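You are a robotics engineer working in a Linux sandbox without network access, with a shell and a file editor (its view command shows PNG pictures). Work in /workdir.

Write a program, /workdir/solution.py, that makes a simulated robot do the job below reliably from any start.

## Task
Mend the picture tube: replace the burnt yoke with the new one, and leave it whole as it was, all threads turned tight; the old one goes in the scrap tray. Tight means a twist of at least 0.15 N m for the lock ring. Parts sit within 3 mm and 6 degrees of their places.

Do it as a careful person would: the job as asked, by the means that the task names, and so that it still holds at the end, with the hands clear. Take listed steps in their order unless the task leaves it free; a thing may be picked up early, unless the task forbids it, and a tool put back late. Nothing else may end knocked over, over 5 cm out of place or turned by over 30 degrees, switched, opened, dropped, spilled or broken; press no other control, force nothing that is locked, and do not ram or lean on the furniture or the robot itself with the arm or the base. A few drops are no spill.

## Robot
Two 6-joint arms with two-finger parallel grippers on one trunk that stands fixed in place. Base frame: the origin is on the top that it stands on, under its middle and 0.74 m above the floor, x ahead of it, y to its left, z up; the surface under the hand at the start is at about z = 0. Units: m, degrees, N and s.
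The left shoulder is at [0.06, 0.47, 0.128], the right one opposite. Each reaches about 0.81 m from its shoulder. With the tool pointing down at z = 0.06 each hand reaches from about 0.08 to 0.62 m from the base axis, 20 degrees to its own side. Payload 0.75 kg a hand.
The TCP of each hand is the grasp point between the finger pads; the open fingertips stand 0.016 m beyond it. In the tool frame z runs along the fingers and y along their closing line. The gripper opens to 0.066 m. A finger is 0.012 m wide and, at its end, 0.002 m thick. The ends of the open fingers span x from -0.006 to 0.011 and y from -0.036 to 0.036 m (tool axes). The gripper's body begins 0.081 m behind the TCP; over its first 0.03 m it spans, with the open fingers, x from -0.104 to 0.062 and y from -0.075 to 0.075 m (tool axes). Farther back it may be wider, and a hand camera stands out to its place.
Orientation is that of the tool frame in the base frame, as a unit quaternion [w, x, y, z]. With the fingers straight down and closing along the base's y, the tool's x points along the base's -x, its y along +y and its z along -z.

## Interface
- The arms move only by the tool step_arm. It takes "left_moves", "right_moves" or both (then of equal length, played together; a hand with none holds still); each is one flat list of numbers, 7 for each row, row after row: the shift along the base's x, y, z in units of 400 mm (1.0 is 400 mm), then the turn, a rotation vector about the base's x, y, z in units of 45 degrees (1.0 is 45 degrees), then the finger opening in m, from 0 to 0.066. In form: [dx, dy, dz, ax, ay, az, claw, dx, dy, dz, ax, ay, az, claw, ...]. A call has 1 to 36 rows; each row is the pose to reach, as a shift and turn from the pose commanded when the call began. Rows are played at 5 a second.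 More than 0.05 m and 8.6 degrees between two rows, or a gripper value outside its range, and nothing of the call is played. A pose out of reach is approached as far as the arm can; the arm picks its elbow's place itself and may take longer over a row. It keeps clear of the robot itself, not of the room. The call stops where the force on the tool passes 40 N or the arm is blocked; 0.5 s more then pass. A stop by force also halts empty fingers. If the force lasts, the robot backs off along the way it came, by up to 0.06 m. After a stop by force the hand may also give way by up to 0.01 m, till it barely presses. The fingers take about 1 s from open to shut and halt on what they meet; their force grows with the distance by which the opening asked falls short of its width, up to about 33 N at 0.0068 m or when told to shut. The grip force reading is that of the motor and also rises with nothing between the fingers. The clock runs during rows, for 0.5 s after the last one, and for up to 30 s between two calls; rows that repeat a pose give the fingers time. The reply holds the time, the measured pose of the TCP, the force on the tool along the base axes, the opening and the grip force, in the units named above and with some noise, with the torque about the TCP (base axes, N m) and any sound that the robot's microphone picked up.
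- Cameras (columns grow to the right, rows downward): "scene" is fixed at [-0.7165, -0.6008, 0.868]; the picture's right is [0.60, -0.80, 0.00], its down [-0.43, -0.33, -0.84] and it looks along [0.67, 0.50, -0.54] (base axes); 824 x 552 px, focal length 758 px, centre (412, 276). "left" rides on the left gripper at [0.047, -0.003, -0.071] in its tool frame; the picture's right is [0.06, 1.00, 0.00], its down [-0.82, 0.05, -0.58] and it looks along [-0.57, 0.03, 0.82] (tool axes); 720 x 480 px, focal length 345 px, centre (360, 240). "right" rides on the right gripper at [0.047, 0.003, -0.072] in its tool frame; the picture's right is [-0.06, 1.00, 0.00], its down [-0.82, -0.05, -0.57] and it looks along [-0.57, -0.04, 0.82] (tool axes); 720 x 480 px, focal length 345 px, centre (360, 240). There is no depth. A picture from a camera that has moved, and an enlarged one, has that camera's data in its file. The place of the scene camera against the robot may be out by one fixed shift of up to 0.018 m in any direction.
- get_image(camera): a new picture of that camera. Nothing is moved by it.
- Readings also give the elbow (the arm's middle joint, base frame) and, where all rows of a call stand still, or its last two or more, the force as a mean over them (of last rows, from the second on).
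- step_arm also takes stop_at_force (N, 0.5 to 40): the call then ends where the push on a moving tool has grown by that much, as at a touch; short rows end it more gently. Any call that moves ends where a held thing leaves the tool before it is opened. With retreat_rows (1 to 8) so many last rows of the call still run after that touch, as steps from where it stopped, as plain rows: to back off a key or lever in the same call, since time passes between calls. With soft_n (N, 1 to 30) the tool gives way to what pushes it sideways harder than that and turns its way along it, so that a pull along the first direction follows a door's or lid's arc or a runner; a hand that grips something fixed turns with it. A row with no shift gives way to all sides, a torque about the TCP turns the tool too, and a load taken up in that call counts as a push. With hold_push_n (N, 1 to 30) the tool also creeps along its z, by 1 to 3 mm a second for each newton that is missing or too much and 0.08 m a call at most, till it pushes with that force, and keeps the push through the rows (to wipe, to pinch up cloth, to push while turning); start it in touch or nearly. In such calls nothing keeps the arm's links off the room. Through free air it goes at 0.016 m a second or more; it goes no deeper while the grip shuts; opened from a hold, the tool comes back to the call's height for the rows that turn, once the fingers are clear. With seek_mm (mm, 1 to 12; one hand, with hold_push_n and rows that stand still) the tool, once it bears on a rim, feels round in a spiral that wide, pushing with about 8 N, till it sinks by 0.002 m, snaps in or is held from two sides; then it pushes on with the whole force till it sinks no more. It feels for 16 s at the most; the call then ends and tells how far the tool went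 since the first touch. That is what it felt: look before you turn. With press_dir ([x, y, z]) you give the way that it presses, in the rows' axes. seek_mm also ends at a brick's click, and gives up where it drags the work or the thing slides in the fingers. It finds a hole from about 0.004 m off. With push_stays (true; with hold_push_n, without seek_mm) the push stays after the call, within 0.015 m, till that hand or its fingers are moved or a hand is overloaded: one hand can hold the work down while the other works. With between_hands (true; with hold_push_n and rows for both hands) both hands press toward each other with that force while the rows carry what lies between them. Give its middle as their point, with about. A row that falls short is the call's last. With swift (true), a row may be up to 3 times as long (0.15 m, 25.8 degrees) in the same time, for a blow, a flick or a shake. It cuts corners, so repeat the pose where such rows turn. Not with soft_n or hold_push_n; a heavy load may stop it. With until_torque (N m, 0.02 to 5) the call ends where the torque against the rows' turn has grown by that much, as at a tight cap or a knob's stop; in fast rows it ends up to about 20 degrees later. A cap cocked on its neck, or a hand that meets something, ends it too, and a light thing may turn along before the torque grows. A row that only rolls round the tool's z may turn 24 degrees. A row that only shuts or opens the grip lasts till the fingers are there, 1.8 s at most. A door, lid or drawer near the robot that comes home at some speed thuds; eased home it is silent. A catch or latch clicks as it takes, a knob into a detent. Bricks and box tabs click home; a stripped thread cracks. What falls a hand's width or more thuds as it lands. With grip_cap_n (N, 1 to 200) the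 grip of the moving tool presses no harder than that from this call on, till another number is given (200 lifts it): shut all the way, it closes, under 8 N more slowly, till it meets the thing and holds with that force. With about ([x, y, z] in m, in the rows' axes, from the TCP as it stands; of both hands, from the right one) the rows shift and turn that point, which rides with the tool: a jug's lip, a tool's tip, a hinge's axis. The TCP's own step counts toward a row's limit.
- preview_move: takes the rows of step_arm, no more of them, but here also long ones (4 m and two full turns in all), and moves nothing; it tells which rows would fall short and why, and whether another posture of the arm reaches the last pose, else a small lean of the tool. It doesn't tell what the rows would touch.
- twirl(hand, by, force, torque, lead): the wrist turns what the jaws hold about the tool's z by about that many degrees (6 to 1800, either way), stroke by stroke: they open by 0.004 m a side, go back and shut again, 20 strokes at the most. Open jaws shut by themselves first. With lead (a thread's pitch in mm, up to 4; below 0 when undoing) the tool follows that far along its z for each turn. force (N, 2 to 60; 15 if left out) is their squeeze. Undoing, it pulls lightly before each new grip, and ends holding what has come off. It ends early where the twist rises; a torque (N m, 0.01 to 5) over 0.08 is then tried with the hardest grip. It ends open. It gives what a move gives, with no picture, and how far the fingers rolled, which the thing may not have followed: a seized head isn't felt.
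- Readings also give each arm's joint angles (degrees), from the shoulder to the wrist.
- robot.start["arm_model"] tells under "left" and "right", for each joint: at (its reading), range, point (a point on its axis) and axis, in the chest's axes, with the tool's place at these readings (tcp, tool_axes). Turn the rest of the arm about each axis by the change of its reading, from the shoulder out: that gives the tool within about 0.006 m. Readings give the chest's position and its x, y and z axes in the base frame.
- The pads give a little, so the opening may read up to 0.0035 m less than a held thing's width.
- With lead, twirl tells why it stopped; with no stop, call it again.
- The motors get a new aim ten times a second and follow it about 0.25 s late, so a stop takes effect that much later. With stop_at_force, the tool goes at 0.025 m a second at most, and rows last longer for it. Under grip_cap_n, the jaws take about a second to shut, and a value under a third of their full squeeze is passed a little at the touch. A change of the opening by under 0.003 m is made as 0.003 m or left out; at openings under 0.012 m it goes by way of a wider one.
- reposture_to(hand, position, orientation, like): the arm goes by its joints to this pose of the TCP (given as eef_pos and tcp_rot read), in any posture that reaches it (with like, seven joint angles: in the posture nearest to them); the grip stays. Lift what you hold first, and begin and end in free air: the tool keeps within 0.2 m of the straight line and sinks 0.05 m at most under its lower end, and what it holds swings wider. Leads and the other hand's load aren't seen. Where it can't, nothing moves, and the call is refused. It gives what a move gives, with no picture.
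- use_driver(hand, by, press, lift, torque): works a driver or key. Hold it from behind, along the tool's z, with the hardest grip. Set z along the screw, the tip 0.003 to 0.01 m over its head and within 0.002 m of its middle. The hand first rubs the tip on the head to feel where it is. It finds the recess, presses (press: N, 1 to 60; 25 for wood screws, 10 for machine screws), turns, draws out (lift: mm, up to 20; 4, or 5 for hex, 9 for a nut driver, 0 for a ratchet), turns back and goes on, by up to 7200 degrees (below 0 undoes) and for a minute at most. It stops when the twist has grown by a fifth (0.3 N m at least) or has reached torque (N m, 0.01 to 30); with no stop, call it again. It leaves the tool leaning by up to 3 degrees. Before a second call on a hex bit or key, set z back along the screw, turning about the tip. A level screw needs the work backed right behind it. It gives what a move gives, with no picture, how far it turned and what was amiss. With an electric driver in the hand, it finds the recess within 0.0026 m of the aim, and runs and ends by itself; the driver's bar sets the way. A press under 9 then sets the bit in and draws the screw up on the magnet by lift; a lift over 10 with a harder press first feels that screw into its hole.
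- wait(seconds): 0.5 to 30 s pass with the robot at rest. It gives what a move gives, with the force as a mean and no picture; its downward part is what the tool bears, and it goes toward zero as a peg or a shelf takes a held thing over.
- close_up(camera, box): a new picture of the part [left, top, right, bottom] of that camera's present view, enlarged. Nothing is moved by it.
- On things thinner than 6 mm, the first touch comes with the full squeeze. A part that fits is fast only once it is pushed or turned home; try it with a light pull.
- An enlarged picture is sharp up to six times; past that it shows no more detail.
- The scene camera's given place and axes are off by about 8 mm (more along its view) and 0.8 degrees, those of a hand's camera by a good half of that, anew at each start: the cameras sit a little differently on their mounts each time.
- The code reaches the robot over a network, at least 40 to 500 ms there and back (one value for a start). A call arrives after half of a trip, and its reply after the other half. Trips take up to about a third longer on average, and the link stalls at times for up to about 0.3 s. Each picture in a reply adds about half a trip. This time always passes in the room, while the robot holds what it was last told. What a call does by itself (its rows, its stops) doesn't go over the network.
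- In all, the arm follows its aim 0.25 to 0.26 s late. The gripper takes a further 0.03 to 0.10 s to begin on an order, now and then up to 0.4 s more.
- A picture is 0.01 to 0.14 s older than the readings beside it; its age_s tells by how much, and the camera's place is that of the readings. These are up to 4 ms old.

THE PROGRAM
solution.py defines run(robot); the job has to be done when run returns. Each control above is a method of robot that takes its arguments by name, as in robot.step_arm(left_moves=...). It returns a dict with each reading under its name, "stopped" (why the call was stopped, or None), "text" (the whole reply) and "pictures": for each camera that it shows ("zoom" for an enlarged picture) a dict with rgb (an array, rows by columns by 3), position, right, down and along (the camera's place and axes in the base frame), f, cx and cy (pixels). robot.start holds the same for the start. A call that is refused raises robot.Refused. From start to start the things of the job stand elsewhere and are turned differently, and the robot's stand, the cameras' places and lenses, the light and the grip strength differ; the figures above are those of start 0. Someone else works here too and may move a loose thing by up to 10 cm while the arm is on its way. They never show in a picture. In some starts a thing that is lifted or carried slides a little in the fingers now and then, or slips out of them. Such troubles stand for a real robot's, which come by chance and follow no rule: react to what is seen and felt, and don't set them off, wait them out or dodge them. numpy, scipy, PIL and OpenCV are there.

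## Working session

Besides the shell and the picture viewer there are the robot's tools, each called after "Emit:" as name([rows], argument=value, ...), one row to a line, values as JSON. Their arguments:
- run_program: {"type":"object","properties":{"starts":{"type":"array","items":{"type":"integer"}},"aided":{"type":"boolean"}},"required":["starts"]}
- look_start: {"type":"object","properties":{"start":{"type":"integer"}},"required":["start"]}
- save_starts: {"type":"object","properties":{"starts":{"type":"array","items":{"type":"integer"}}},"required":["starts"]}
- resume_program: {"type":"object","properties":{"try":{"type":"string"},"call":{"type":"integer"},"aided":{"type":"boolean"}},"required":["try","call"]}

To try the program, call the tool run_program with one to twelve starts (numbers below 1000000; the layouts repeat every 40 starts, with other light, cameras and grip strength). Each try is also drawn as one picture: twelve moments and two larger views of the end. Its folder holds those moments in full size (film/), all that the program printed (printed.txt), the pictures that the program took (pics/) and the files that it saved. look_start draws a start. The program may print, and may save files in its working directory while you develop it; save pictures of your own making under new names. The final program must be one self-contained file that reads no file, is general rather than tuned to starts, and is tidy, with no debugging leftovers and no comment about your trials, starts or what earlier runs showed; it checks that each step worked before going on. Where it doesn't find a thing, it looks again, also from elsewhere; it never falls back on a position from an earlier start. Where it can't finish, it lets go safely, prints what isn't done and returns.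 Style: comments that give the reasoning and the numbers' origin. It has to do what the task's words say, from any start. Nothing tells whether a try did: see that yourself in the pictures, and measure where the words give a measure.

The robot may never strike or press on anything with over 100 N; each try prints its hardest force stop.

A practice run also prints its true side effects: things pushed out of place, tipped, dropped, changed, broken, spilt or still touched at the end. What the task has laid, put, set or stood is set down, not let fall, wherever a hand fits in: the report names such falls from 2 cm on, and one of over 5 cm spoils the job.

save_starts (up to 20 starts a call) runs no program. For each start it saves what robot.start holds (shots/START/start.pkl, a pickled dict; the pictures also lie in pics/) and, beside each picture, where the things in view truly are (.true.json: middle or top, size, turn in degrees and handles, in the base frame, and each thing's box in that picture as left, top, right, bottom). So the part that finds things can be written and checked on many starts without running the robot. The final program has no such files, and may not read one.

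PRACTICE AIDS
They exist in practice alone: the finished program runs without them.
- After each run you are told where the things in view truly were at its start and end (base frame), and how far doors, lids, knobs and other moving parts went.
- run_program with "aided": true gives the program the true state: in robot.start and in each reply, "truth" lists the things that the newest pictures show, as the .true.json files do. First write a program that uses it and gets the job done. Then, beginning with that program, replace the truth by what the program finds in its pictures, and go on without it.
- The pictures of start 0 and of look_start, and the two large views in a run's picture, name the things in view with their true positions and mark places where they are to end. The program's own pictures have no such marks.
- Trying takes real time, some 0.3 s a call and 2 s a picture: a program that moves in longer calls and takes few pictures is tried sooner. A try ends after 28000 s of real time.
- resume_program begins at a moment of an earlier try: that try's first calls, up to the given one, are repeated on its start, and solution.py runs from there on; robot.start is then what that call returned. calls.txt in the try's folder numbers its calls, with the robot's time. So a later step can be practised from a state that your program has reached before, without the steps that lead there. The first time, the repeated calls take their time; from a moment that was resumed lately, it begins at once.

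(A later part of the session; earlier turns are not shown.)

```bash
cd /workdir; cat src/p3_vis.py; cat my/nb.py; cat my/i2.py; cat src/dev.py
```

```text
# ---------------------------------------------------------------- seeing

# How much a colour is of a tone, from the logarithms of red, green and blue, so that the light's
# strength drops out. Each is scaled to grow by about 1 across a clear edge of that tone.
TONES = {
    'red': lambda r, g, b: (r - np.maximum(g, b)) / 0.4,
    'green': lambda r, g, b: (g - np.maximum(r, b)) / 0.2,
    'blue': lambda r, g, b: (b - np.maximum(r, g)) / 0.3,
    'yellow': lambda r, g, b: (np.minimum(r, g) - b + g / 2) / 0.5,
    'copper': lambda r, g, b: (r - g) / 0.3,
    'wood': lambda r, g, b: (r - b) / 0.15,
    'grey': lambda r, g, b: np.maximum(0.25 - np.abs(b - r - 0.25), -0.4) / 0.08,  # cooler than the table, but not blue
    'white': lambda r, g, b: np.minimum(np.minimum(r, g), b) / 0.25,
    'bright': lambda r, g, b: (r + g + b) / 3 / 0.1,
    'light': lambda r, g, b: (r + g + b) / 3 / 0.3,
    'dim': lambda r, g, b: -(r + g + b) / 3 / 0.1,
    'dark': lambda r, g, b: -(r + g + b) / 3 / 0.4,
    'black': lambda r, g, b: -(r + g + b) / 3 / 0.6,
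}


def contrast(inner, outer, tones):
    """From 0 to 1, how much more the inner colours than the outer ones are of (any one of) these tones."""
    inner, outer = (np.moveaxis(np.log(rgb + 10), -1, 0) for rgb in (inner, outer))
    return np.clip(np.max([TONES[tone](*inner) - TONES[tone](*outer) for tone in tones.split()], axis=0), 0, 1)


class View:
    """A picture, the pose of its camera, and the solids (fingers, a held part) that hide some of it."""

    def __init__(self, picture, pose=None, cover=()):
        self.rgb = cv2.GaussianBlur(picture['rgb'].astype(np.float32), (0, 0), 0.8)
        self.pose, self.cover = pose, list(cover)
        self.f = picture['f']
        self.centre = np.array([picture['cx'], picture['cy']]) - 0.5
        self.size = np.array(self.rgb.shape[1::-1])

    def behind(self, solids):
        """The same view with more in the way."""
        view = copy.copy(self)
        view.cover = self.cover + list(solids)
        return view

    def project(self, points, pose=None):
        pose = self.pose if pose is None else pose
        q = (np.asarray(points) - pose[:3, 3]) @ pose[:3, :3]
        return self.f * q[..., :2] / np.maximum(q[..., 2:], 0.005) + self.centre

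    def inside(self, pixels):
        return np.all((pixels > 4) & (pixels < self.size - 5), axis=-1)

    def pick(self, image, pixels):
        ij = np.clip(np.round(pixels), 0, self.size - 1).astype(int)
        return image[ij[..., 1], ij[..., 0]]

    def silhouette(self, solids, margin=0, mask=None):
        mask = np.zeros(self.size[::-1], np.uint8) if mask is None else mask
        for points in solids:
            hull = cv2.convexHull(np.round(np.clip(self.project(points), -5000, 5000)).astype(np.int32))
            cv2.fillConvexPoly(mask, hull, 1)
            if margin:
                cv2.polylines(mask, [hull], True, 1, 2 * margin + 1)
        return mask


def outline(view, model, T):
    """Points on the visible outlines of a model's solids: (solid's number, model points, normals in the picture)."""
    hidden = view.silhouette(view.cover, 2)
    solids = placed(model, T)
    for k in reversed(range(len(model))):
        points, tone = model[k]
        if tone:
            pixels = view.project(solids[k][0])
            a = cv2.convexHull(pixels.astype(np.float32), returnPoints=False)[:, 0]
            b = np.roll(a, -1)
            side = pixels[b] - pixels[a]
            length = norm(side, axis=1) + 1e-9
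            ends = np.cumsum(length)
            along = np.arange(1, ends[-1], np.clip(ends[-1] / 60, 2, 6))
            e = np.searchsorted(ends, along)
            share = 1 - (ends[e] - along) / length[e]
            P = points[a[e]] + (points[b[e]] - points[a[e]]) * share[:, None]
            N = np.column_stack([side[e, 1], -side[e, 0]]) / length[e, None]
            at = view.project(apply(T, P))
            # There is no edge where a solid lies in front of another of its own tone.
            alike = view.silhouette([p for p, t in solids[:k] if t == tone])
            seen = view.inside(at) & (view.pick(hidden, at) == 0) & (view.pick(alike, at + 1.5 * N) == 0)
            if seen.any():
                yield k, P[seen], N[seen]
        view.silhouette([solids[k][0]], 2, hidden)


def find_edges(view, pixels, normals, tone, reach):
    """Along each normal, the nearest clear edge that has the tone on its inner side: (offsets, clearness)."""
    s = np.arange(-np.ceil(reach) - 3, np.ceil(reach) + 4)
    grid = (pixels[:, None] + normals[:, None] * s[:, None]).astype(np.float32)
    rgb = cv2.remap(view.rgb, grid[..., 0], grid[..., 1], cv2.INTER_LINEAR, borderMode=cv2.BORDER_REPLICATE)
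    slope = norm(rgb[:, 2:] - rgb[:, :-2], axis=2) / 2
    mid = slope[:, 1:-1]
    clear = (mid >= slope[:, :-2]) * (mid >= slope[:, 2:]) * mid / (mid + 3)
    clear *= contrast(rgb[:, :-4], rgb[:, 4:], tone)
    best = np.argmax(clear * np.exp(-0.5 * (s[2:-2] / (1.2 * reach)) ** 2), axis=1)
    rows = np.arange(len(best))
    before, top, after = (slope[rows, best + k] for k in range(3))
    between = np.clip(0.5 * (before - after) / np.minimum(before - 2 * top + after, -1e-6), -0.5, 0.5)
    return s[2:-2][best] + between, clear[rows, best]


class Match:
    """A model fitted to a view's edges, starting at pose T, which is trusted to sd_mm and sd_deg.

    The search narrows through the given reaches (pixels). The result is the pose, and the outline
    points that found their edge.
    """

    def __init__(self, view, model, T, sd_mm, sd_deg, reaches=(10, 6, 4, 2.5), pivot=None):
        self.view, self.pose, self.share, self.hits = view, T, 0.0, np.zeros(len(model), int)
        self.tried = np.zeros(len(model), int)
        prior = 1 / np.r_[np.broadcast_to(sd_mm, 3) * MM, np.broadcast_to(sd_deg, 3)] ** 2
        pivot = T[:3, 3] if pivot is None else pivot
        x = np.zeros(6)

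        def moved(x):
            return frame(x[:3]) @ about(pivot, turn(x[3:])) @ T

        for reach in reaches:
            found = []
            for k, P, N in outline(view, model, moved(x)):
                at = view.project(apply(moved(x), P))
                offset, clear = find_edges(view, at, N, model[k][1], reach)
                found.append((np.full(len(P), k), P, N, at + N * offset[:, None], clear))
            if not found:
                return
            solid, self.points, self.normals, self.edges, clear = map(np.concatenate, zip(*found))
            for scale in (reach / 2, reach / 3, reach / 4):
                r = self.misses(moved(x))
                J = np.column_stack([(self.misses(moved(x + d)) - r) / 1e-5 for d in np.eye(6) * 1e-5])
                w = clear * (clear > 0.2) / (1 + (r / scale) ** 2) ** 2 / max(2.0, scale) ** 2
                x -= np.linalg.solve(J.T @ (J * w[:, None]) + np.diag(prior), J.T @ (w * r) + prior * x)
        self.pose = moved(x)
        # An edge counts within 1.5 pixels, or within the 0.5 mm to which the models are true.
        distance = norm(apply(self.pose, self.points) - view.pose[:3, 3], axis=1)
        good = (np.abs(self.misses(self.pose)) < np.maximum(1.5, 0.5 * MM * view.f / distance)) & (clear > 0.3)
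        self.points, self.normals, self.edges = self.points[good], self.normals[good], self.edges[good]
        self.share = good.mean()
        self.tried = np.bincount(solid, minlength=len(model))
        self.hits = np.bincount(solid[good], minlength=len(model))

    def misses(self, T, camera=None):
        return np.sum((self.view.project(apply(T, self.points), camera) - self.edges) * self.normals, axis=1)


def level(T):
    return upright(T[:3, 3], yaw_of(T))


def narrowing(view, T, mm):
    """Reaches for a Match that may begin this far off."""
    first = max(4, mm * MM * view.f / norm(T[:3, 3] - view.pose[:3, 3]))
    return np.geomspace(first, 2.5, int(np.log(first / 2.5) / 0.45) + 2)


def best_of(matches):
    return max(matches, key=lambda match: match.hits.sum() * match.share, default=None)


def shows_turn(match, part):
    marks = list(part.marks)
    return match.share > 0.6 and (not marks or match.hits[marks].sum() >= max(5, 0.55 * match.tried[marks].sum()))


def convincing(match, part):
    """A part's marks must show, unless three other outlines do: a yoke's terminal block is often out of sight."""
    outlines = np.sum(match.hits > np.maximum(8, 0.7 * match.tried))
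    return match.hits.sum() > 20 and (shows_turn(match, part) or (match.share > 0.7 and outlines >= 3))


def slid(view, model, T, mm):
    """T slid level, by up to so much, to where the model's outlines have the most contrast: (from 0 to 1, pose)."""
    steps = np.linspace(-mm, mm, 2 * int(mm / 2) + 1) * MM
    shifts = np.array([[x, y, 0] for x in steps for y in steps])
    across = max(2, 1.5 * MM * view.f / norm(T[:3, 3] - view.pose[:3, 3]))
    scores = [np.zeros((len(shifts), 1))]
    for k, P, N in outline(view, model, T):
        at, step = view.project(apply(T, P[::2]) + shifts[:, None]), across * N[::2]
        scores.append(contrast(view.pick(view.rgb, at - step), view.pick(view.rgb, at + step), model[k][1]))
    scores = np.hstack(scores).mean(axis=1)
    return scores.max(), frame(shifts[scores.argmax()]) @ T


def match_standing(view, part, T, mm=14):
    """Fit a part that stands upright within so many mm of pose T; if it is not turned as T says, try every turn."""
    def fit(T):
        return Match(view, part.model, T, (4, 4, 2), (0.7, 0.7, 10), narrowing(view, T, 4))

    match = fit(slid(view, part.model, T, mm)[1])
    if not (shows_turn(match, part) and match.share > 0.8):
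        # Steps of 15 degrees move a tab or terminal by no more than the search reaches.
        turns = [slid(view, part.model, T @ upright(yaw=yaw), mm)
                 for yaw in np.arange(0, part.symmetry, min(15, part.symmetry / 3))]
        matches = [fit(T) for _, T in sorted(turns, key=lambda turned: -turned[0])[:6]]
        match = best_of(m for m in matches if shows_turn(m, part)) or best_of([match] + matches)
    return match if convincing(match, part) else None


def likely_places(view, cues, z, around, radius):
    """Where a thing may stand with its foot at height z, by its colours alone: the best few, as (score, place)."""
    size = cues[0][2][0] * MM
    steps = np.arange(-radius, radius, max(3 * MM, size / 10))
    grid = np.stack(np.meshgrid(around[0] + steps, around[1] + steps, z), axis=-1)[:, :, 0]
    hidden = view.silhouette(view.cover, 2)
    score = 0
    for tone, inner, outer in cues:
        a, b = (view.project(grid[:, :, None] + disc(*circle, 12)) for circle in (inner, outer))
        seen = view.inside(a) & view.inside(b) & (view.pick(hidden, a) == 0) & (view.pick(hidden, b) == 0)
        hits = contrast(view.pick(view.rgb, a), view.pick(view.rgb, b), tone) * seen
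        score = score + hits.sum(axis=-1) / np.maximum(seen.sum(axis=-1), 9) / len(cues)
    score = cv2.GaussianBlur(score, (0, 0), 1)
    places = []
    while len(places) < 4 and score.max() > 0.15:
        places.append((score.max(), grid[np.unravel_index(score.argmax(), score.shape)]))
        score[norm(grid - places[-1][1], axis=-1) < 0.8 * size] = 0
    return places


def search(view, part, around, radius):
    """Matches of a part that stands upright within a radius of a place, the best first."""
    matches = [match_standing(view, part, frame(p))
               for score, p in likely_places(view, part.cues, 0.0, around, radius) if score > 0.4]
    return sorted(filter(None, matches), key=lambda match: -match.share)


def facing(view, part, T):
    """A part's body with its solids in the order in which they hide each other in this view."""
    eye = apply(inv(T), view.pose[:3, 3])[2]
    return sorted(part.body, key=lambda solid: -abs(solid[0][:, 2].mean() - eye))


def match_lying(view, part, T, mm=4, deg=8):
    """Fit a part that lies anyhow within so many mm and degrees of pose T."""
    body = facing(view, part, T)
    T = slid(view, body, T, mm)[1]
    return Match(view, body, T, 4, deg, narrowing(view, T, 4), apply(T, part.middle))


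def search_lying(views, part, place):
    """The pose of a part that lies anyhow near a place. One outline fits several poses, so it takes two views."""
    first, second = views
    places = [p for cues in (part.patch, part.cues)
              for _, p in likely_places(first, cues, place[2], place, 0.04)[:1]] or [place]
    places = places if norm(places[0] - places[-1]) > 0.012 else places[:1]
    tilts = range(0, 91 if part in REVERSIBLE else 181, 15)
    poses = [upright(p, yaw) @ resting(part, frame(R=turn([tilt, 0, 0])))
             for p in places for tilt in tilts for yaw in ANY_HEADING]
    ranked = sorted((slid(first, facing(first, part, T), T, 18) for T in poses), key=lambda found: -found[0])
    pairs = []
    for _, T in ranked[:16]:
        one = match_lying(first, part, T, 0)
        pairs.append((one, match_lying(second, part, one.pose, 4, 2)))
    one, two = max(pairs, key=lambda pair: sum(match.hits.sum() * match.share for match in pair))
    log('    lying', part.name, '%.2f %.2f' % (one.share, two.share), one.hits, two.hits, 'tilt %.0f' % tilt_of(two.pose), (apply(two.pose, part.middle) * 1e3).round())  #DEV
    # A yoke's solids are much alike in tone, so fewer of their outlines show.
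    least = 0.55 if part in (BURNT_YOKE, NEW_YOKE) else 0.7
    both_fit = min(one.share, two.share) > least and one.share + two.share > 2 * least + 0.15
    return two.pose if both_fit and one.hits.sum() + two.hits.sum() > 65 else None


def search_tube(view):
    """Match the whole tube with a camera that may still be 6 degrees out: first its stand, then its turn."""
    places = [p for score, p in likely_places(view, TUBE.cues, 0.0, view.pose[:3, 3], 0.6)[:2] if score > 0.4]
    stand = best_of(Match(view, STAND, upright(p, yaw), 25, (3, 3, 15), narrowing(view, frame(p), 45))
                    for p in places for yaw in range(0, 180, 30))
    if stand is None:
        return None
    match = best_of(Match(view, TUBE.model, stand.pose @ upright(yaw=yaw), 8, 3, narrowing(view, stand.pose, mm))
                    for yaw in range(0, 360, 90) for mm in (8, 20))
    return match if match.share > 0.7 and shows_turn(match, TUBE) else None


def bare_table(view, samples):
    """Mask of the pixels that show bare table: smooth stretches of its colour that hold one of the sample points."""
    logs = np.log(cv2.GaussianBlur(view.rgb, (0, 0), 1.2) + 10)
    slope = norm(np.concatenate(np.gradient(logs, axis=(0, 1)), axis=2), axis=2)
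    # Shadows fade by under 2 % a pixel; outlines, print and the table's edge are steeper.
    smooth = (slope < 0.035) & (view.silhouette(view.cover, 2) == 0) & (view.rgb.min(axis=2) > 50)
    pixels = view.project(samples)
    pixels = pixels[view.inside(pixels) & view.pick(smooth, pixels)]
    if len(pixels) < 5:
        return np.zeros_like(smooth)

    def stretches(mask):
        _, labels = cv2.connectedComponents(cv2.erode(mask.astype(np.uint8), np.ones((3, 3))), connectivity=4)
        counts = np.bincount(view.pick(labels, pixels), minlength=labels.max() + 1)
        return (counts >= 3)[labels] & (labels > 0)

    # The table is warmer in colour than the floor and the leaflet, but not where the picture is burnt out.
    warmth = logs[..., :2].mean(axis=2) - logs[..., 2]
    glare = np.clip((view.rgb.max(axis=2) - 235) / 15, 0, 1)
    plain = stretches(smooth) & (glare == 0)
    if plain.sum() > 500:
        off = warmth - np.percentile(warmth[plain], 65)
        smooth &= (off < 0.08) & (off > -0.075 - 0.2 * glare)
    return cv2.dilate(stretches(smooth).astype(np.uint8), np.ones((5, 5))) > 0

import pickle,glob,os,sys,time
exec(open('/workdir/src/p1_geom.py').read()); exec(open('/workdir/src/p2_parts.py').read()); exec(open('/workdir/src/p3_vis.py').read()); exec(open('/workdir/src/p4_arm.py').read())
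np.set_printoptions(precision=2,suppress=True,linewidth=220)
def load(run):
    L=pickle.load(open(run+'/L.pkl','rb')); F=[f for f in sorted(glob.glob(run+'/pics/*.png'),key=lambda f:int(os.path.basename(f).split('_')[0])) if f.endswith(('left.png','right.png')) and not os.path.basename(f).startswith('000')]
    assert len(F)>=len(L),(len(F),len(L))
    for l,f in zip(L,F[len(F)-len(L):]):
        l['file']=f
    return L
def view_of(l):
    raw=cv2.imread(l['file'])[...,::-1]; v=View(dict(rgb=raw,f=l['f'],cx=360,cy=240),l['pose'],l['cover']); v.raw=raw; return v
def oldview(l):
    v=View(l['pic'],pose_of_camera(l['pic'])@l.get('shift',np.eye(4))); v.raw=l['pic']['rgb']
    if 'T' in l: v.cover=[apply(l['T'],f) for f in both_fingers(FINGER,l['w'])]
    return v
def truth(l,name):
    t=[t for t in l['truth'] or [] if t['name']==name]
    return upright([*t[0]['centre'][:2],t[0]['foot_top_z'][0]],t[0]['yaw']) if t else None
def draw(v,model,T,pad=12,W=600,H=450,focus=None):
    p=v.project(np.vstack([x[0] for x in placed(focus or model,T)])); lo=np.clip(p.min(0)-pad,0,v.size-2).astype(int); hi=np.clip(p.max(0)+pad,lo+2,v.size).astype(int)
    s=min(W/(hi[0]-lo[0]),H/(hi[1]-lo[1]),6)
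    im=cv2.resize(np.ascontiguousarray(v.raw[lo[1]:hi[1],lo[0]:hi[0]]),None,fx=s,fy=s,interpolation=cv2.INTER_CUBIC)
    for k,P,N in outline(v,model,T):
        at=v.project(apply(T,P)); off,c=find_edges(v,at,N,model[k][1],2.5*(v.f/345)**.7)
        for (x,y),g in zip((at-lo+.5)*s-.5,(np.abs(off)<1.5*(v.f/345)**.7)&(c>.3)): cv2.circle(im,(int(x*8),int(y*8)),9,(0,255,255) if g else (255,0,255),-1,cv2.LINE_AA,3)
    c=np.zeros((H,W,3),np.uint8); im=im[:H,:W]; c[:im.shape[0],:im.shape[1]]=im; return c
def tile(ims,out,cols=3):
    ims=list(ims)
    while len(ims)%cols: ims.append(np.zeros_like(ims[0]))
    cv2.imwrite(out,np.vstack([np.hstack(ims[i:i+cols]) for i in range(0,len(ims),cols)])[...,::-1])
def bundle(items,D,free,iters=2,reach=3):
    """items: dict(view,model,T,sd=(mm,deg))"""
    for it in range(iters):
        obs=[]
        for I in items:
            v=I['view']; m=I['model'](D); O=[]; T=I['T']
            for k,(pts,tone) in enumerate(m): pass
            for k,P,N in outline(v,m,T):
                at=v.project(apply(T,P)); off,c=find_edges(v,at,N,m[k][1],reach*(v.f/345)**.7); g=c>.33
                if not g.any(): continue
                # express P as a blend of the two hull points it lies between
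                V=m[k][0]; h=cv2.convexHull(v.project(apply(T,V)).astype(np.float32),returnPoints=False)[:,0]; b=np.roll(h,-1); d=V[b]-V[h]
                t=np.clip(np.einsum('ijk,jk->ij',P[:,None]-V[h],d)/(np.sum(d*d,1)+1e-18),0,1); e=np.argmin(norm(V[h]+t[...,None]*d-P[:,None],axis=2),1)
                O.append((k,h[e][g],b[e][g],t[np.arange(len(e)),e][g],(at+N*off[:,None])[g],N[g]))
            obs.append(O)
        x0=np.array([D[k] for k in free],float); nf=len(free)
        def pose(I,y): T=I['T']; return frame(T[:3,3]+y[:3]*MM,turn(y[3:])@T[:3,:3])
        def res(z):
            d={**D,**dict(zip(free,z))}; R=[]
            for I,O,y in zip(items,obs,z[nf:].reshape(-1,6)):
                m=I['model'](d); T=pose(I,y)
                R+=[np.sum((I['view'].project(apply(T,m[k][0][a]+(m[k][0][b]-m[k][0][a])*t[:,None]))-E)*N,1)/(I['view'].f/345)**.5 for k,a,b,t,E,N in O]
                R.append(mm(gap(T,I.setdefault('T0',I['T'])))/np.r_[np.broadcast_to(I['sd'][0],3),np.broadcast_to(I['sd'][1],3)])
            return np.concatenate(R+[(z[:nf]-x0)/3])
        f=least_squares(res,np.r_[x0,np.zeros(6*len(items))],loss='cauchy',f_scale=0.8,max_nfev=12)
        D={**D,**dict(zip(free,f.x))}; se=np.sqrt(np.diag(inv(f.jac.T@f.jac)))*.5
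        for I,y in zip(items,f.x[nf:].reshape(-1,6)): I['T']=pose(I,y)
    print('med %.2f'%np.median(np.abs(f.fun)),', '.join('%s=%.2f(%.2f)'%(k,D[k],s) for k,s in zip(free,se)))
    return D
def mm(g): return np.r_[g[:3]*1e3,g[3:]]
def up(m,z): return [(p+[0,0,z*MM],t) for p,t in m]

VERBOSE=False
def log(*a): pass
def note(*a): pass
def mmdeg(g): return np.r_[g[:3]*1e3,g[3:]].round(1)
exec(open('/workdir/src/p5_table.py').read()); exec(open('/workdir/src/p6_job.py').read())
def at(L,call): return [l for l in L if l['call']==call][0]
def arm_of(run,side,call=None,raw=False):
    S=pickle.load(open(run+'/S.pkl','rb')); k=min(S) if call is None else max(c for c in S if c<=call)
    a=Arm.__new__(Arm); a.__dict__.update(S[k]['arms'][side=='left']); a.load=None; a.aim_known=True; a.balked=False; a.lengths=norm(np.diff([*a.points[[1,2,4]],a.tool[:3,3]],axis=0),axis=1)
    if raw: a.offsets,a.shift,a.wobble=np.zeros(6),np.zeros(3),np.eye(4)
    return a
def view_for(a,l):
    v=view_of(l); v.joints,v.opening=l['joints'],l['opening']; return a.place(v)
exec(open('/workdir/my/nb.py').read())
PARTS={p.name:p for p in OLD_STACK+[NEW_YOKE,TRAY]}
def job_of(run,call=None):
    S=pickle.load(open(run+'/S.pkl','rb')); R=S[min(S) if call is None else max(c for c in S if c<=call)]
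    job=Job.__new__(Job); job.arms=[arm_of(run,s,call) for s in('right','left')]; job.table=Table(); job.stack=[PARTS[n] for n in R['stack']]; job.unsure=set()
    job.worker=job.arms[R['worker']]; job.arm=job.arms[R['arm']]; job.poses={PARTS[n]:T for n,T in R['poses'].items()}
    job.table.votes=R['votes']*1.; job.failures=[]; job.attempt=None; job.wrong_way_up=job.scrapped=False; job.lost=None; job.part=None
    return job
PATHS=[]; JS=[]
LO=np.array([-175,-104,2,-175,-105,-175]); HI=np.array([175,70,178,175,126,175])
def follow(self,postures,learn=True):
    PATHS.append(np.array([self.pose_at(j)[:3,3] for j in postures])); self.joints=postures[-1]; JS.append(np.array(postures))
    P=np.array(postures)
    if (P<LO).any() or (P>HI).any(): print('LIMIT',self.side,P.min(0),P.max(0))
Arm.follow=follow; Arm.take_aim=lambda s:None
if __name__=='__main__':
  ims=[]
  for r in sys.argv[1:]:
    if not os.path.exists(r+'/S.pkl'): continue
    job=job_of(r); PATHS.clear(); t=time.time(); out=[]; carried=[]
    for part in OLD_STACK[::-1]:
        arm=next((a for a in job.arms if part is BURNT_YOKE and job.reaches_neck(a) and not job.overreach(a,job.poses[TRAY][:3,3])),job.worker)
        pose=raised(arm.tube,part.seat); g=job.best_grip(arm,part,pose).pose; arm.opening=.066
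        job.go(arm,raised(arm.tube,196)@g); arm.load,arm.held,arm.opening=part,inv(g),part.grips[0][1]*MM; job.stack.remove(part)
        if part is BURNT_YOKE and not job.overreach(arm,job.poses[TRAY][:3,3]): spot=job.best_turn(arm,job.surroundings(arm),job.poses[TRAY][:3,3]*[1,1,0]+[0,0,.004])[1]
        else: spot=job.free_spot(arm,job.arms if part is BURNT_YOKE else [arm])
        c=job.drawback(arm,job.surroundings(arm),spot@g)
        job.go(arm,raised(spot@g,CARRY)); P=PATHS[-1]; carried.append(P); foot=P[:,2]-g[2,3]
        out.append('%s c%.2f'%(part.name[:5],c)); job.poses[part]=spot; arm.load=None
    for part in NEW_STACK+[BURNT_YOKE]:
        arm=job.worker if part is not BURNT_YOKE else min(job.arms,key=lambda a:job.overreach(a,job.poses[TRAY][:3,3]))
        if part is BURNT_YOKE and job.in_tray(part): continue
        g=job.best_grip(arm,part,job.poses[part]); T=job.poses[part]@g.pose; out.append('%s %s %.2f'%(part.name[:3],g.plain*1,job.drawback(arm,job.surroundings(arm,part),T))); del job.poses[part]
        if part is BURNT_YOKE:
            arm.load,arm.held=part,inv(g.pose); out.append('tray %.2f'%job.best_turn(arm,job.surroundings(arm),job.poses[TRAY][:3,3]*[1,1,0]+[0,0,.004])[0])
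    print(r[5:],'%.1fs'%(time.time()-t),' | '.join(out))
    a=job.surroundings(job.worker); im=np.zeros((250,450,3),np.uint8); im[a.room>0]=(200,230,200); im[a.unknown>0]=(90,90,90); k=a.known[0]; im[k>0]=np.clip(np.c_[80+k[k>0]*900,k[k>0]*600,k[k>0]*0],0,255)
    im=cv2.resize(im,None,fx=3,fy=3,interpolation=cv2.INTER_NEAREST)
    for P in carried:
        for p in P: cv2.circle(im,tuple(((p[1::-1]-job.table.origin[::-1])/CELL*3).astype(int).tolist()),2,(0,0,255) if p[2]<.15 else (255,0,255),-1)
    ims.append(cv2.resize(im[::-1,::-1][60:700,100:1350],None,fx=.48,fy=.48,interpolation=cv2.INTER_AREA))
  tile(ims,'my/a.png',3)


# ---- development wrapper
import pickle,time,traceback
np.set_printoptions(precision=2,suppress=True,linewidth=220,legacy='1.25')
LOG=open('log.txt','w'); PICS=[]; CALLS=[0]; VERBOSE=True; SPY=[None]
def log(*x): print('[%d]'%CALLS[0],*x,file=LOG,flush=True)
def mmdeg(g): return np.r_[g[:3]*1e3,g[3:]].round(1)
T0=time.time(); MAX_CALLS=1300; MAX_S=9500
class Halt(BaseException): pass
class Spy:
    def __init__(s,robot): s.r=robot; s.start=robot.start; s.Refused=robot.Refused; s.truth=robot.start.get('truth'); SPY[0]=s
    def __getattr__(s,name):
        def f(**kw):
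            CALLS[0]+=1
            if CALLS[0]>MAX_CALLS or time.time()-T0>MAX_S: raise Halt()
            r=getattr(s.r,name)(**kw)
            if r.get('truth'): s.truth=r['truth']
            extra=[l for l in r['text'].split('\n') if l.strip() and not l.startswith(('left','right','chest','t:','stops so far'))]
            if name not in('get_image','close_up') and (extra or r['stopped']): log('   >>',name,' | '.join(extra)[:300],'|',r['stopped'] if str(r['stopped'])[:30] not in r['text'] else '')
            return r
        return f
_look=Arm.look
def look(self,tag=''):
    v=_look(self)
    PICS.append(dict(call=CALLS[0],tag=tag,side=self.side,pose=v.pose,cover=v.cover,tool=self.pose,f=v.f,opening=self.opening,truth=self.robot.truth,joints=self.joints,tube=self.tube,load=self.load and self.load.name,held=self.held)); return v
Arm.look=look
def note(what,part,pose,arm=None):
    if part is None: return
    name=part.name.replace(' ring',' magnet ring') if part in RINGS else part.name
    t=[t for t in SPY[0].truth or [] if t['name']==name and 'centre' in t]
    log('  *',what,part.name,None if pose is None else (pose[:3,3]*1e3).round(1),None if pose is None else '%.1f'%yaw_of(pose)+' T%.0f'%tilt_of(pose)*(not is_upright(pose)),'w %.1f'%(arm.opening*1e3) if arm else '','| last truth',*([t[0]['centre'][:2],t[0]['foot_top_z'][0],t[0]['yaw'],t[0]['tilt']] if t else []))
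PARTS={p.name:p for p in OLD_STACK+[NEW_YOKE,TRAY]}; PARTS[None]=None; STATES={}; RESUME=None; JOB=[None]
def nm(p): return p and p.name
def checkpoint(job):
    STATES[CALLS[0]]=dict(call=CALLS[0],arms=[{**{k:copy.deepcopy(v) for k,v in a.__dict__.items() if k not in('robot','load')},'load':nm(a.load)} for a in job.arms],worker=job.arms.index(job.worker),arm=job.arms.index(job.arm),
        stack=[p.name for p in job.stack],unsure=[p.name for p in job.unsure],part=nm(job.part),lost=job.lost,scrapped=job.scrapped,failures=list(job.failures),wrong=job.wrong_way_up,poses={p.name:T for p,T in job.poses.items()},votes=job.table.votes.astype(np.int8))
def restore(job):
    R=RESUME
    if not R: return False
    for a,d in zip(job.arms,R['arms']): a.__dict__.update(d); a.load=PARTS[a.load]
    job.worker=job.arms[R['worker']]; job.arm=job.arms[R['arm']]; job.stack=[PARTS[n] for n in R['stack']]; job.unsure={PARTS[n] for n in R['unsure']}; job.poses={PARTS[n]:T for n,T in R['poses'].items()}
    job.part=PARTS[R['part']]; job.lost=R['lost']; job.scrapped=R['scrapped']; job.failures=R['failures']; job.wrong_way_up=R['wrong']
    job.table.votes=R['votes']*1.; CALLS[0]=R['call']; return True
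_run=run
def run(robot):
    if RESUME: Arm.__init__=lambda s,r,side: s.__dict__.update(robot=r,load=None)
    try: _run(robot)
    except Halt: log('HALT'); print('HALT')
    except Exception: log('CRASH',traceback.format_exc()); print('CRASH',traceback.format_exc().split('\n')[-2])
    finally:
        job=JOB[0]
        pickle.dump(PICS,open('L.pkl','wb')); pickle.dump(job.table.votes,open('T.pkl','wb'))
        pickle.dump(STATES,open('S.pkl','wb'))
```

```bash
cd /workdir; cat runs/034_start97/printed.txt; sed -n 525,600p runs/034_start97/calls.txt | cut -c1-150; ls runs/034_start97/pics | grep png | tr '\n' ' '
```

```text
Trying again: the neck board is not where it was.
Giving up: the neck board is not to be found.
Not done: the neck board is not fitted; the burnt yoke is not in the scrap tray.
525 959.5 s step_arm
526 961.1 s step_arm
527 962.0 s step_arm
528 962.8 s step_arm
529 963.6 s step_arm
530 964.4 s step_arm
531 965.3 s step_arm
532 966.3 s step_arm
533 968.0 s step_arm
534 968.9 s reposture_to
535 972.9 s step_arm
536 973.0 s get_image
537 973.3 s get_image
538 974.5 s reposture_to
539 982.5 s step_arm
540 983.8 s step_arm
541 983.9 s get_image
542 986.4 s wait
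543 987.4 s step_arm
544 988.6 s step_arm
545 990.1 s step_arm
546 995.5 s step_arm
547 996.6 s reposture_to
548 1004.1 s step_arm
549 1004.2 s get_image
550 1005.2 s reposture_to
551 1013.2 s step_arm
552 1014.1 s step_arm
553 1014.2 s get_image
554 1018.1 s reposture_to
555 1026.1 s step_arm
556 1026.3 s get_image
557 1028.5 s reposture_to
558 1035.3 s step_arm
559 1035.4 s get_image
560 1037.9 s reposture_to
561 1042.9 s step_arm
562 1043.0 s get_image
563 1044.0 s reposture_to
564 1052.2 s step_arm
565 1058.2 s step_arm
566 1058.4 s get_image
567 1062.3 s reposture_to
568 1070.3 s step_arm
569 1073.2 s step_arm
570 1073.3 s get_image
571 1075.6 s reposture_to
572 1080.6 s step_arm
573 1080.8 s get_image
574 1081.8 s reposture_to
575 1090.0 s step_arm
576 1096.1 s step_arm
577 1096.2 s get_image
578 1099.7 s reposture_to
579 1107.8 s step_arm
580 1107.9 s get_image
581 1110.6 s reposture_to
582 1114.0 s step_arm
583 1114.2 s get_image
584 1117.0 s reposture_to
585 1120.6 s step_arm
586 1120.8 s get_image
587 1122.5 s reposture_to
588 1130.5 s step_arm
589 1134.3 s step_arm
590 1134.5 s get_image
591 1135.4 s reposture_to
592 1143.5 s step_arm
593 1149.6 s step_arm
594 1149.7 s get_image
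595 1153.3 s reposture_to
596 1156.8 s step_arm
597 1156.9 s get_image
598 1158.6 s reposture_to
599 1166.6 s step_arm
600 1172.7 s step_arm
000_left.png 000_right.png 000_scene.png 010_right.png 014_right.png 017_right.png 021_right.png 025_right.png 028_right.png 034_right.png 039_right.png 043_right.png 047_right.png 057_left.png 061_left.png 064_left.png 068_left.png 072_left.png 075_left.png 080_left.png 083_left.png 087_left.png 090_left.png 099_right.png 119_right.png 132_right.png 136_right.png 189_right.png 203_right.png 207_right.png 225_right.png 237_right.png 242_right.png 256_right.png 268_right.png 273_right.png 289_right.png 301_right.png 306_right.png 309_right.png 327_right.png 338_right.png 342_right.png 345_right.png 348_right.png 351_right.png 356_right.png 382_right.png 385_right.png 389_right.png 392_right.png 399_right.png 403_right.png 428_right.png 431_right.png 435_right.png 438_right.png 441_right.png 445_right.png 466_right.png 470_right.png 474_right.png 481_right.png 485_right.png 501_right.png 506_right.png 509_right.png 513_right.png 517_right.png 535_right.png 587_right.png 588_right.png 593_right.png 601_right.png 605_right.png 608_right.png 612_right.png 615_right.png 619_right.png 623_right.png 626_right.png 631_right.png 634_right.png 637_right.png 640_right.png 644_right.png 649_right.png 652_right.png 656_right.png 660_right.png 664_right.png 669_right.png 675_left.png 679_left.png 685_right.png 688_right.png 692_right.png 695_right.png 699_right.png 703_right.png 706_right.png 710_right.png 715_right.png 718_right.png 721_right.png 725_right.png 729_right.png 732_right.png 737_right.png 741_right.png 745_right.png 749_right.png 753_right.png 756_right.png 762_left.png 765_left.png 768_left.png 771_left.png 774_left.png 777_left.png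 780_left.png 783_left.png 787_left.png 790_left.png 795_right.png 800_right.png 804_right.png 807_right.png 810_right.png 813_right.png 816_right.png 819_right.png 822_right.png 827_right.png 831_right.png 834_right.png 838_right.png 841_right.png 846_left.png 849_left.png 852_left.png 855_left.png 858_left.png 861_left.png 868_right.png 872_right.png 876_right.png 879_right.png 882_right.png 885_right.png 888_right.png 891_right.png 896_right.png 900_right.png 903_right.png 907_right.png 914_left.png 917_left.png 920_left.png 923_left.png 926_left.png 929_left.png 
```

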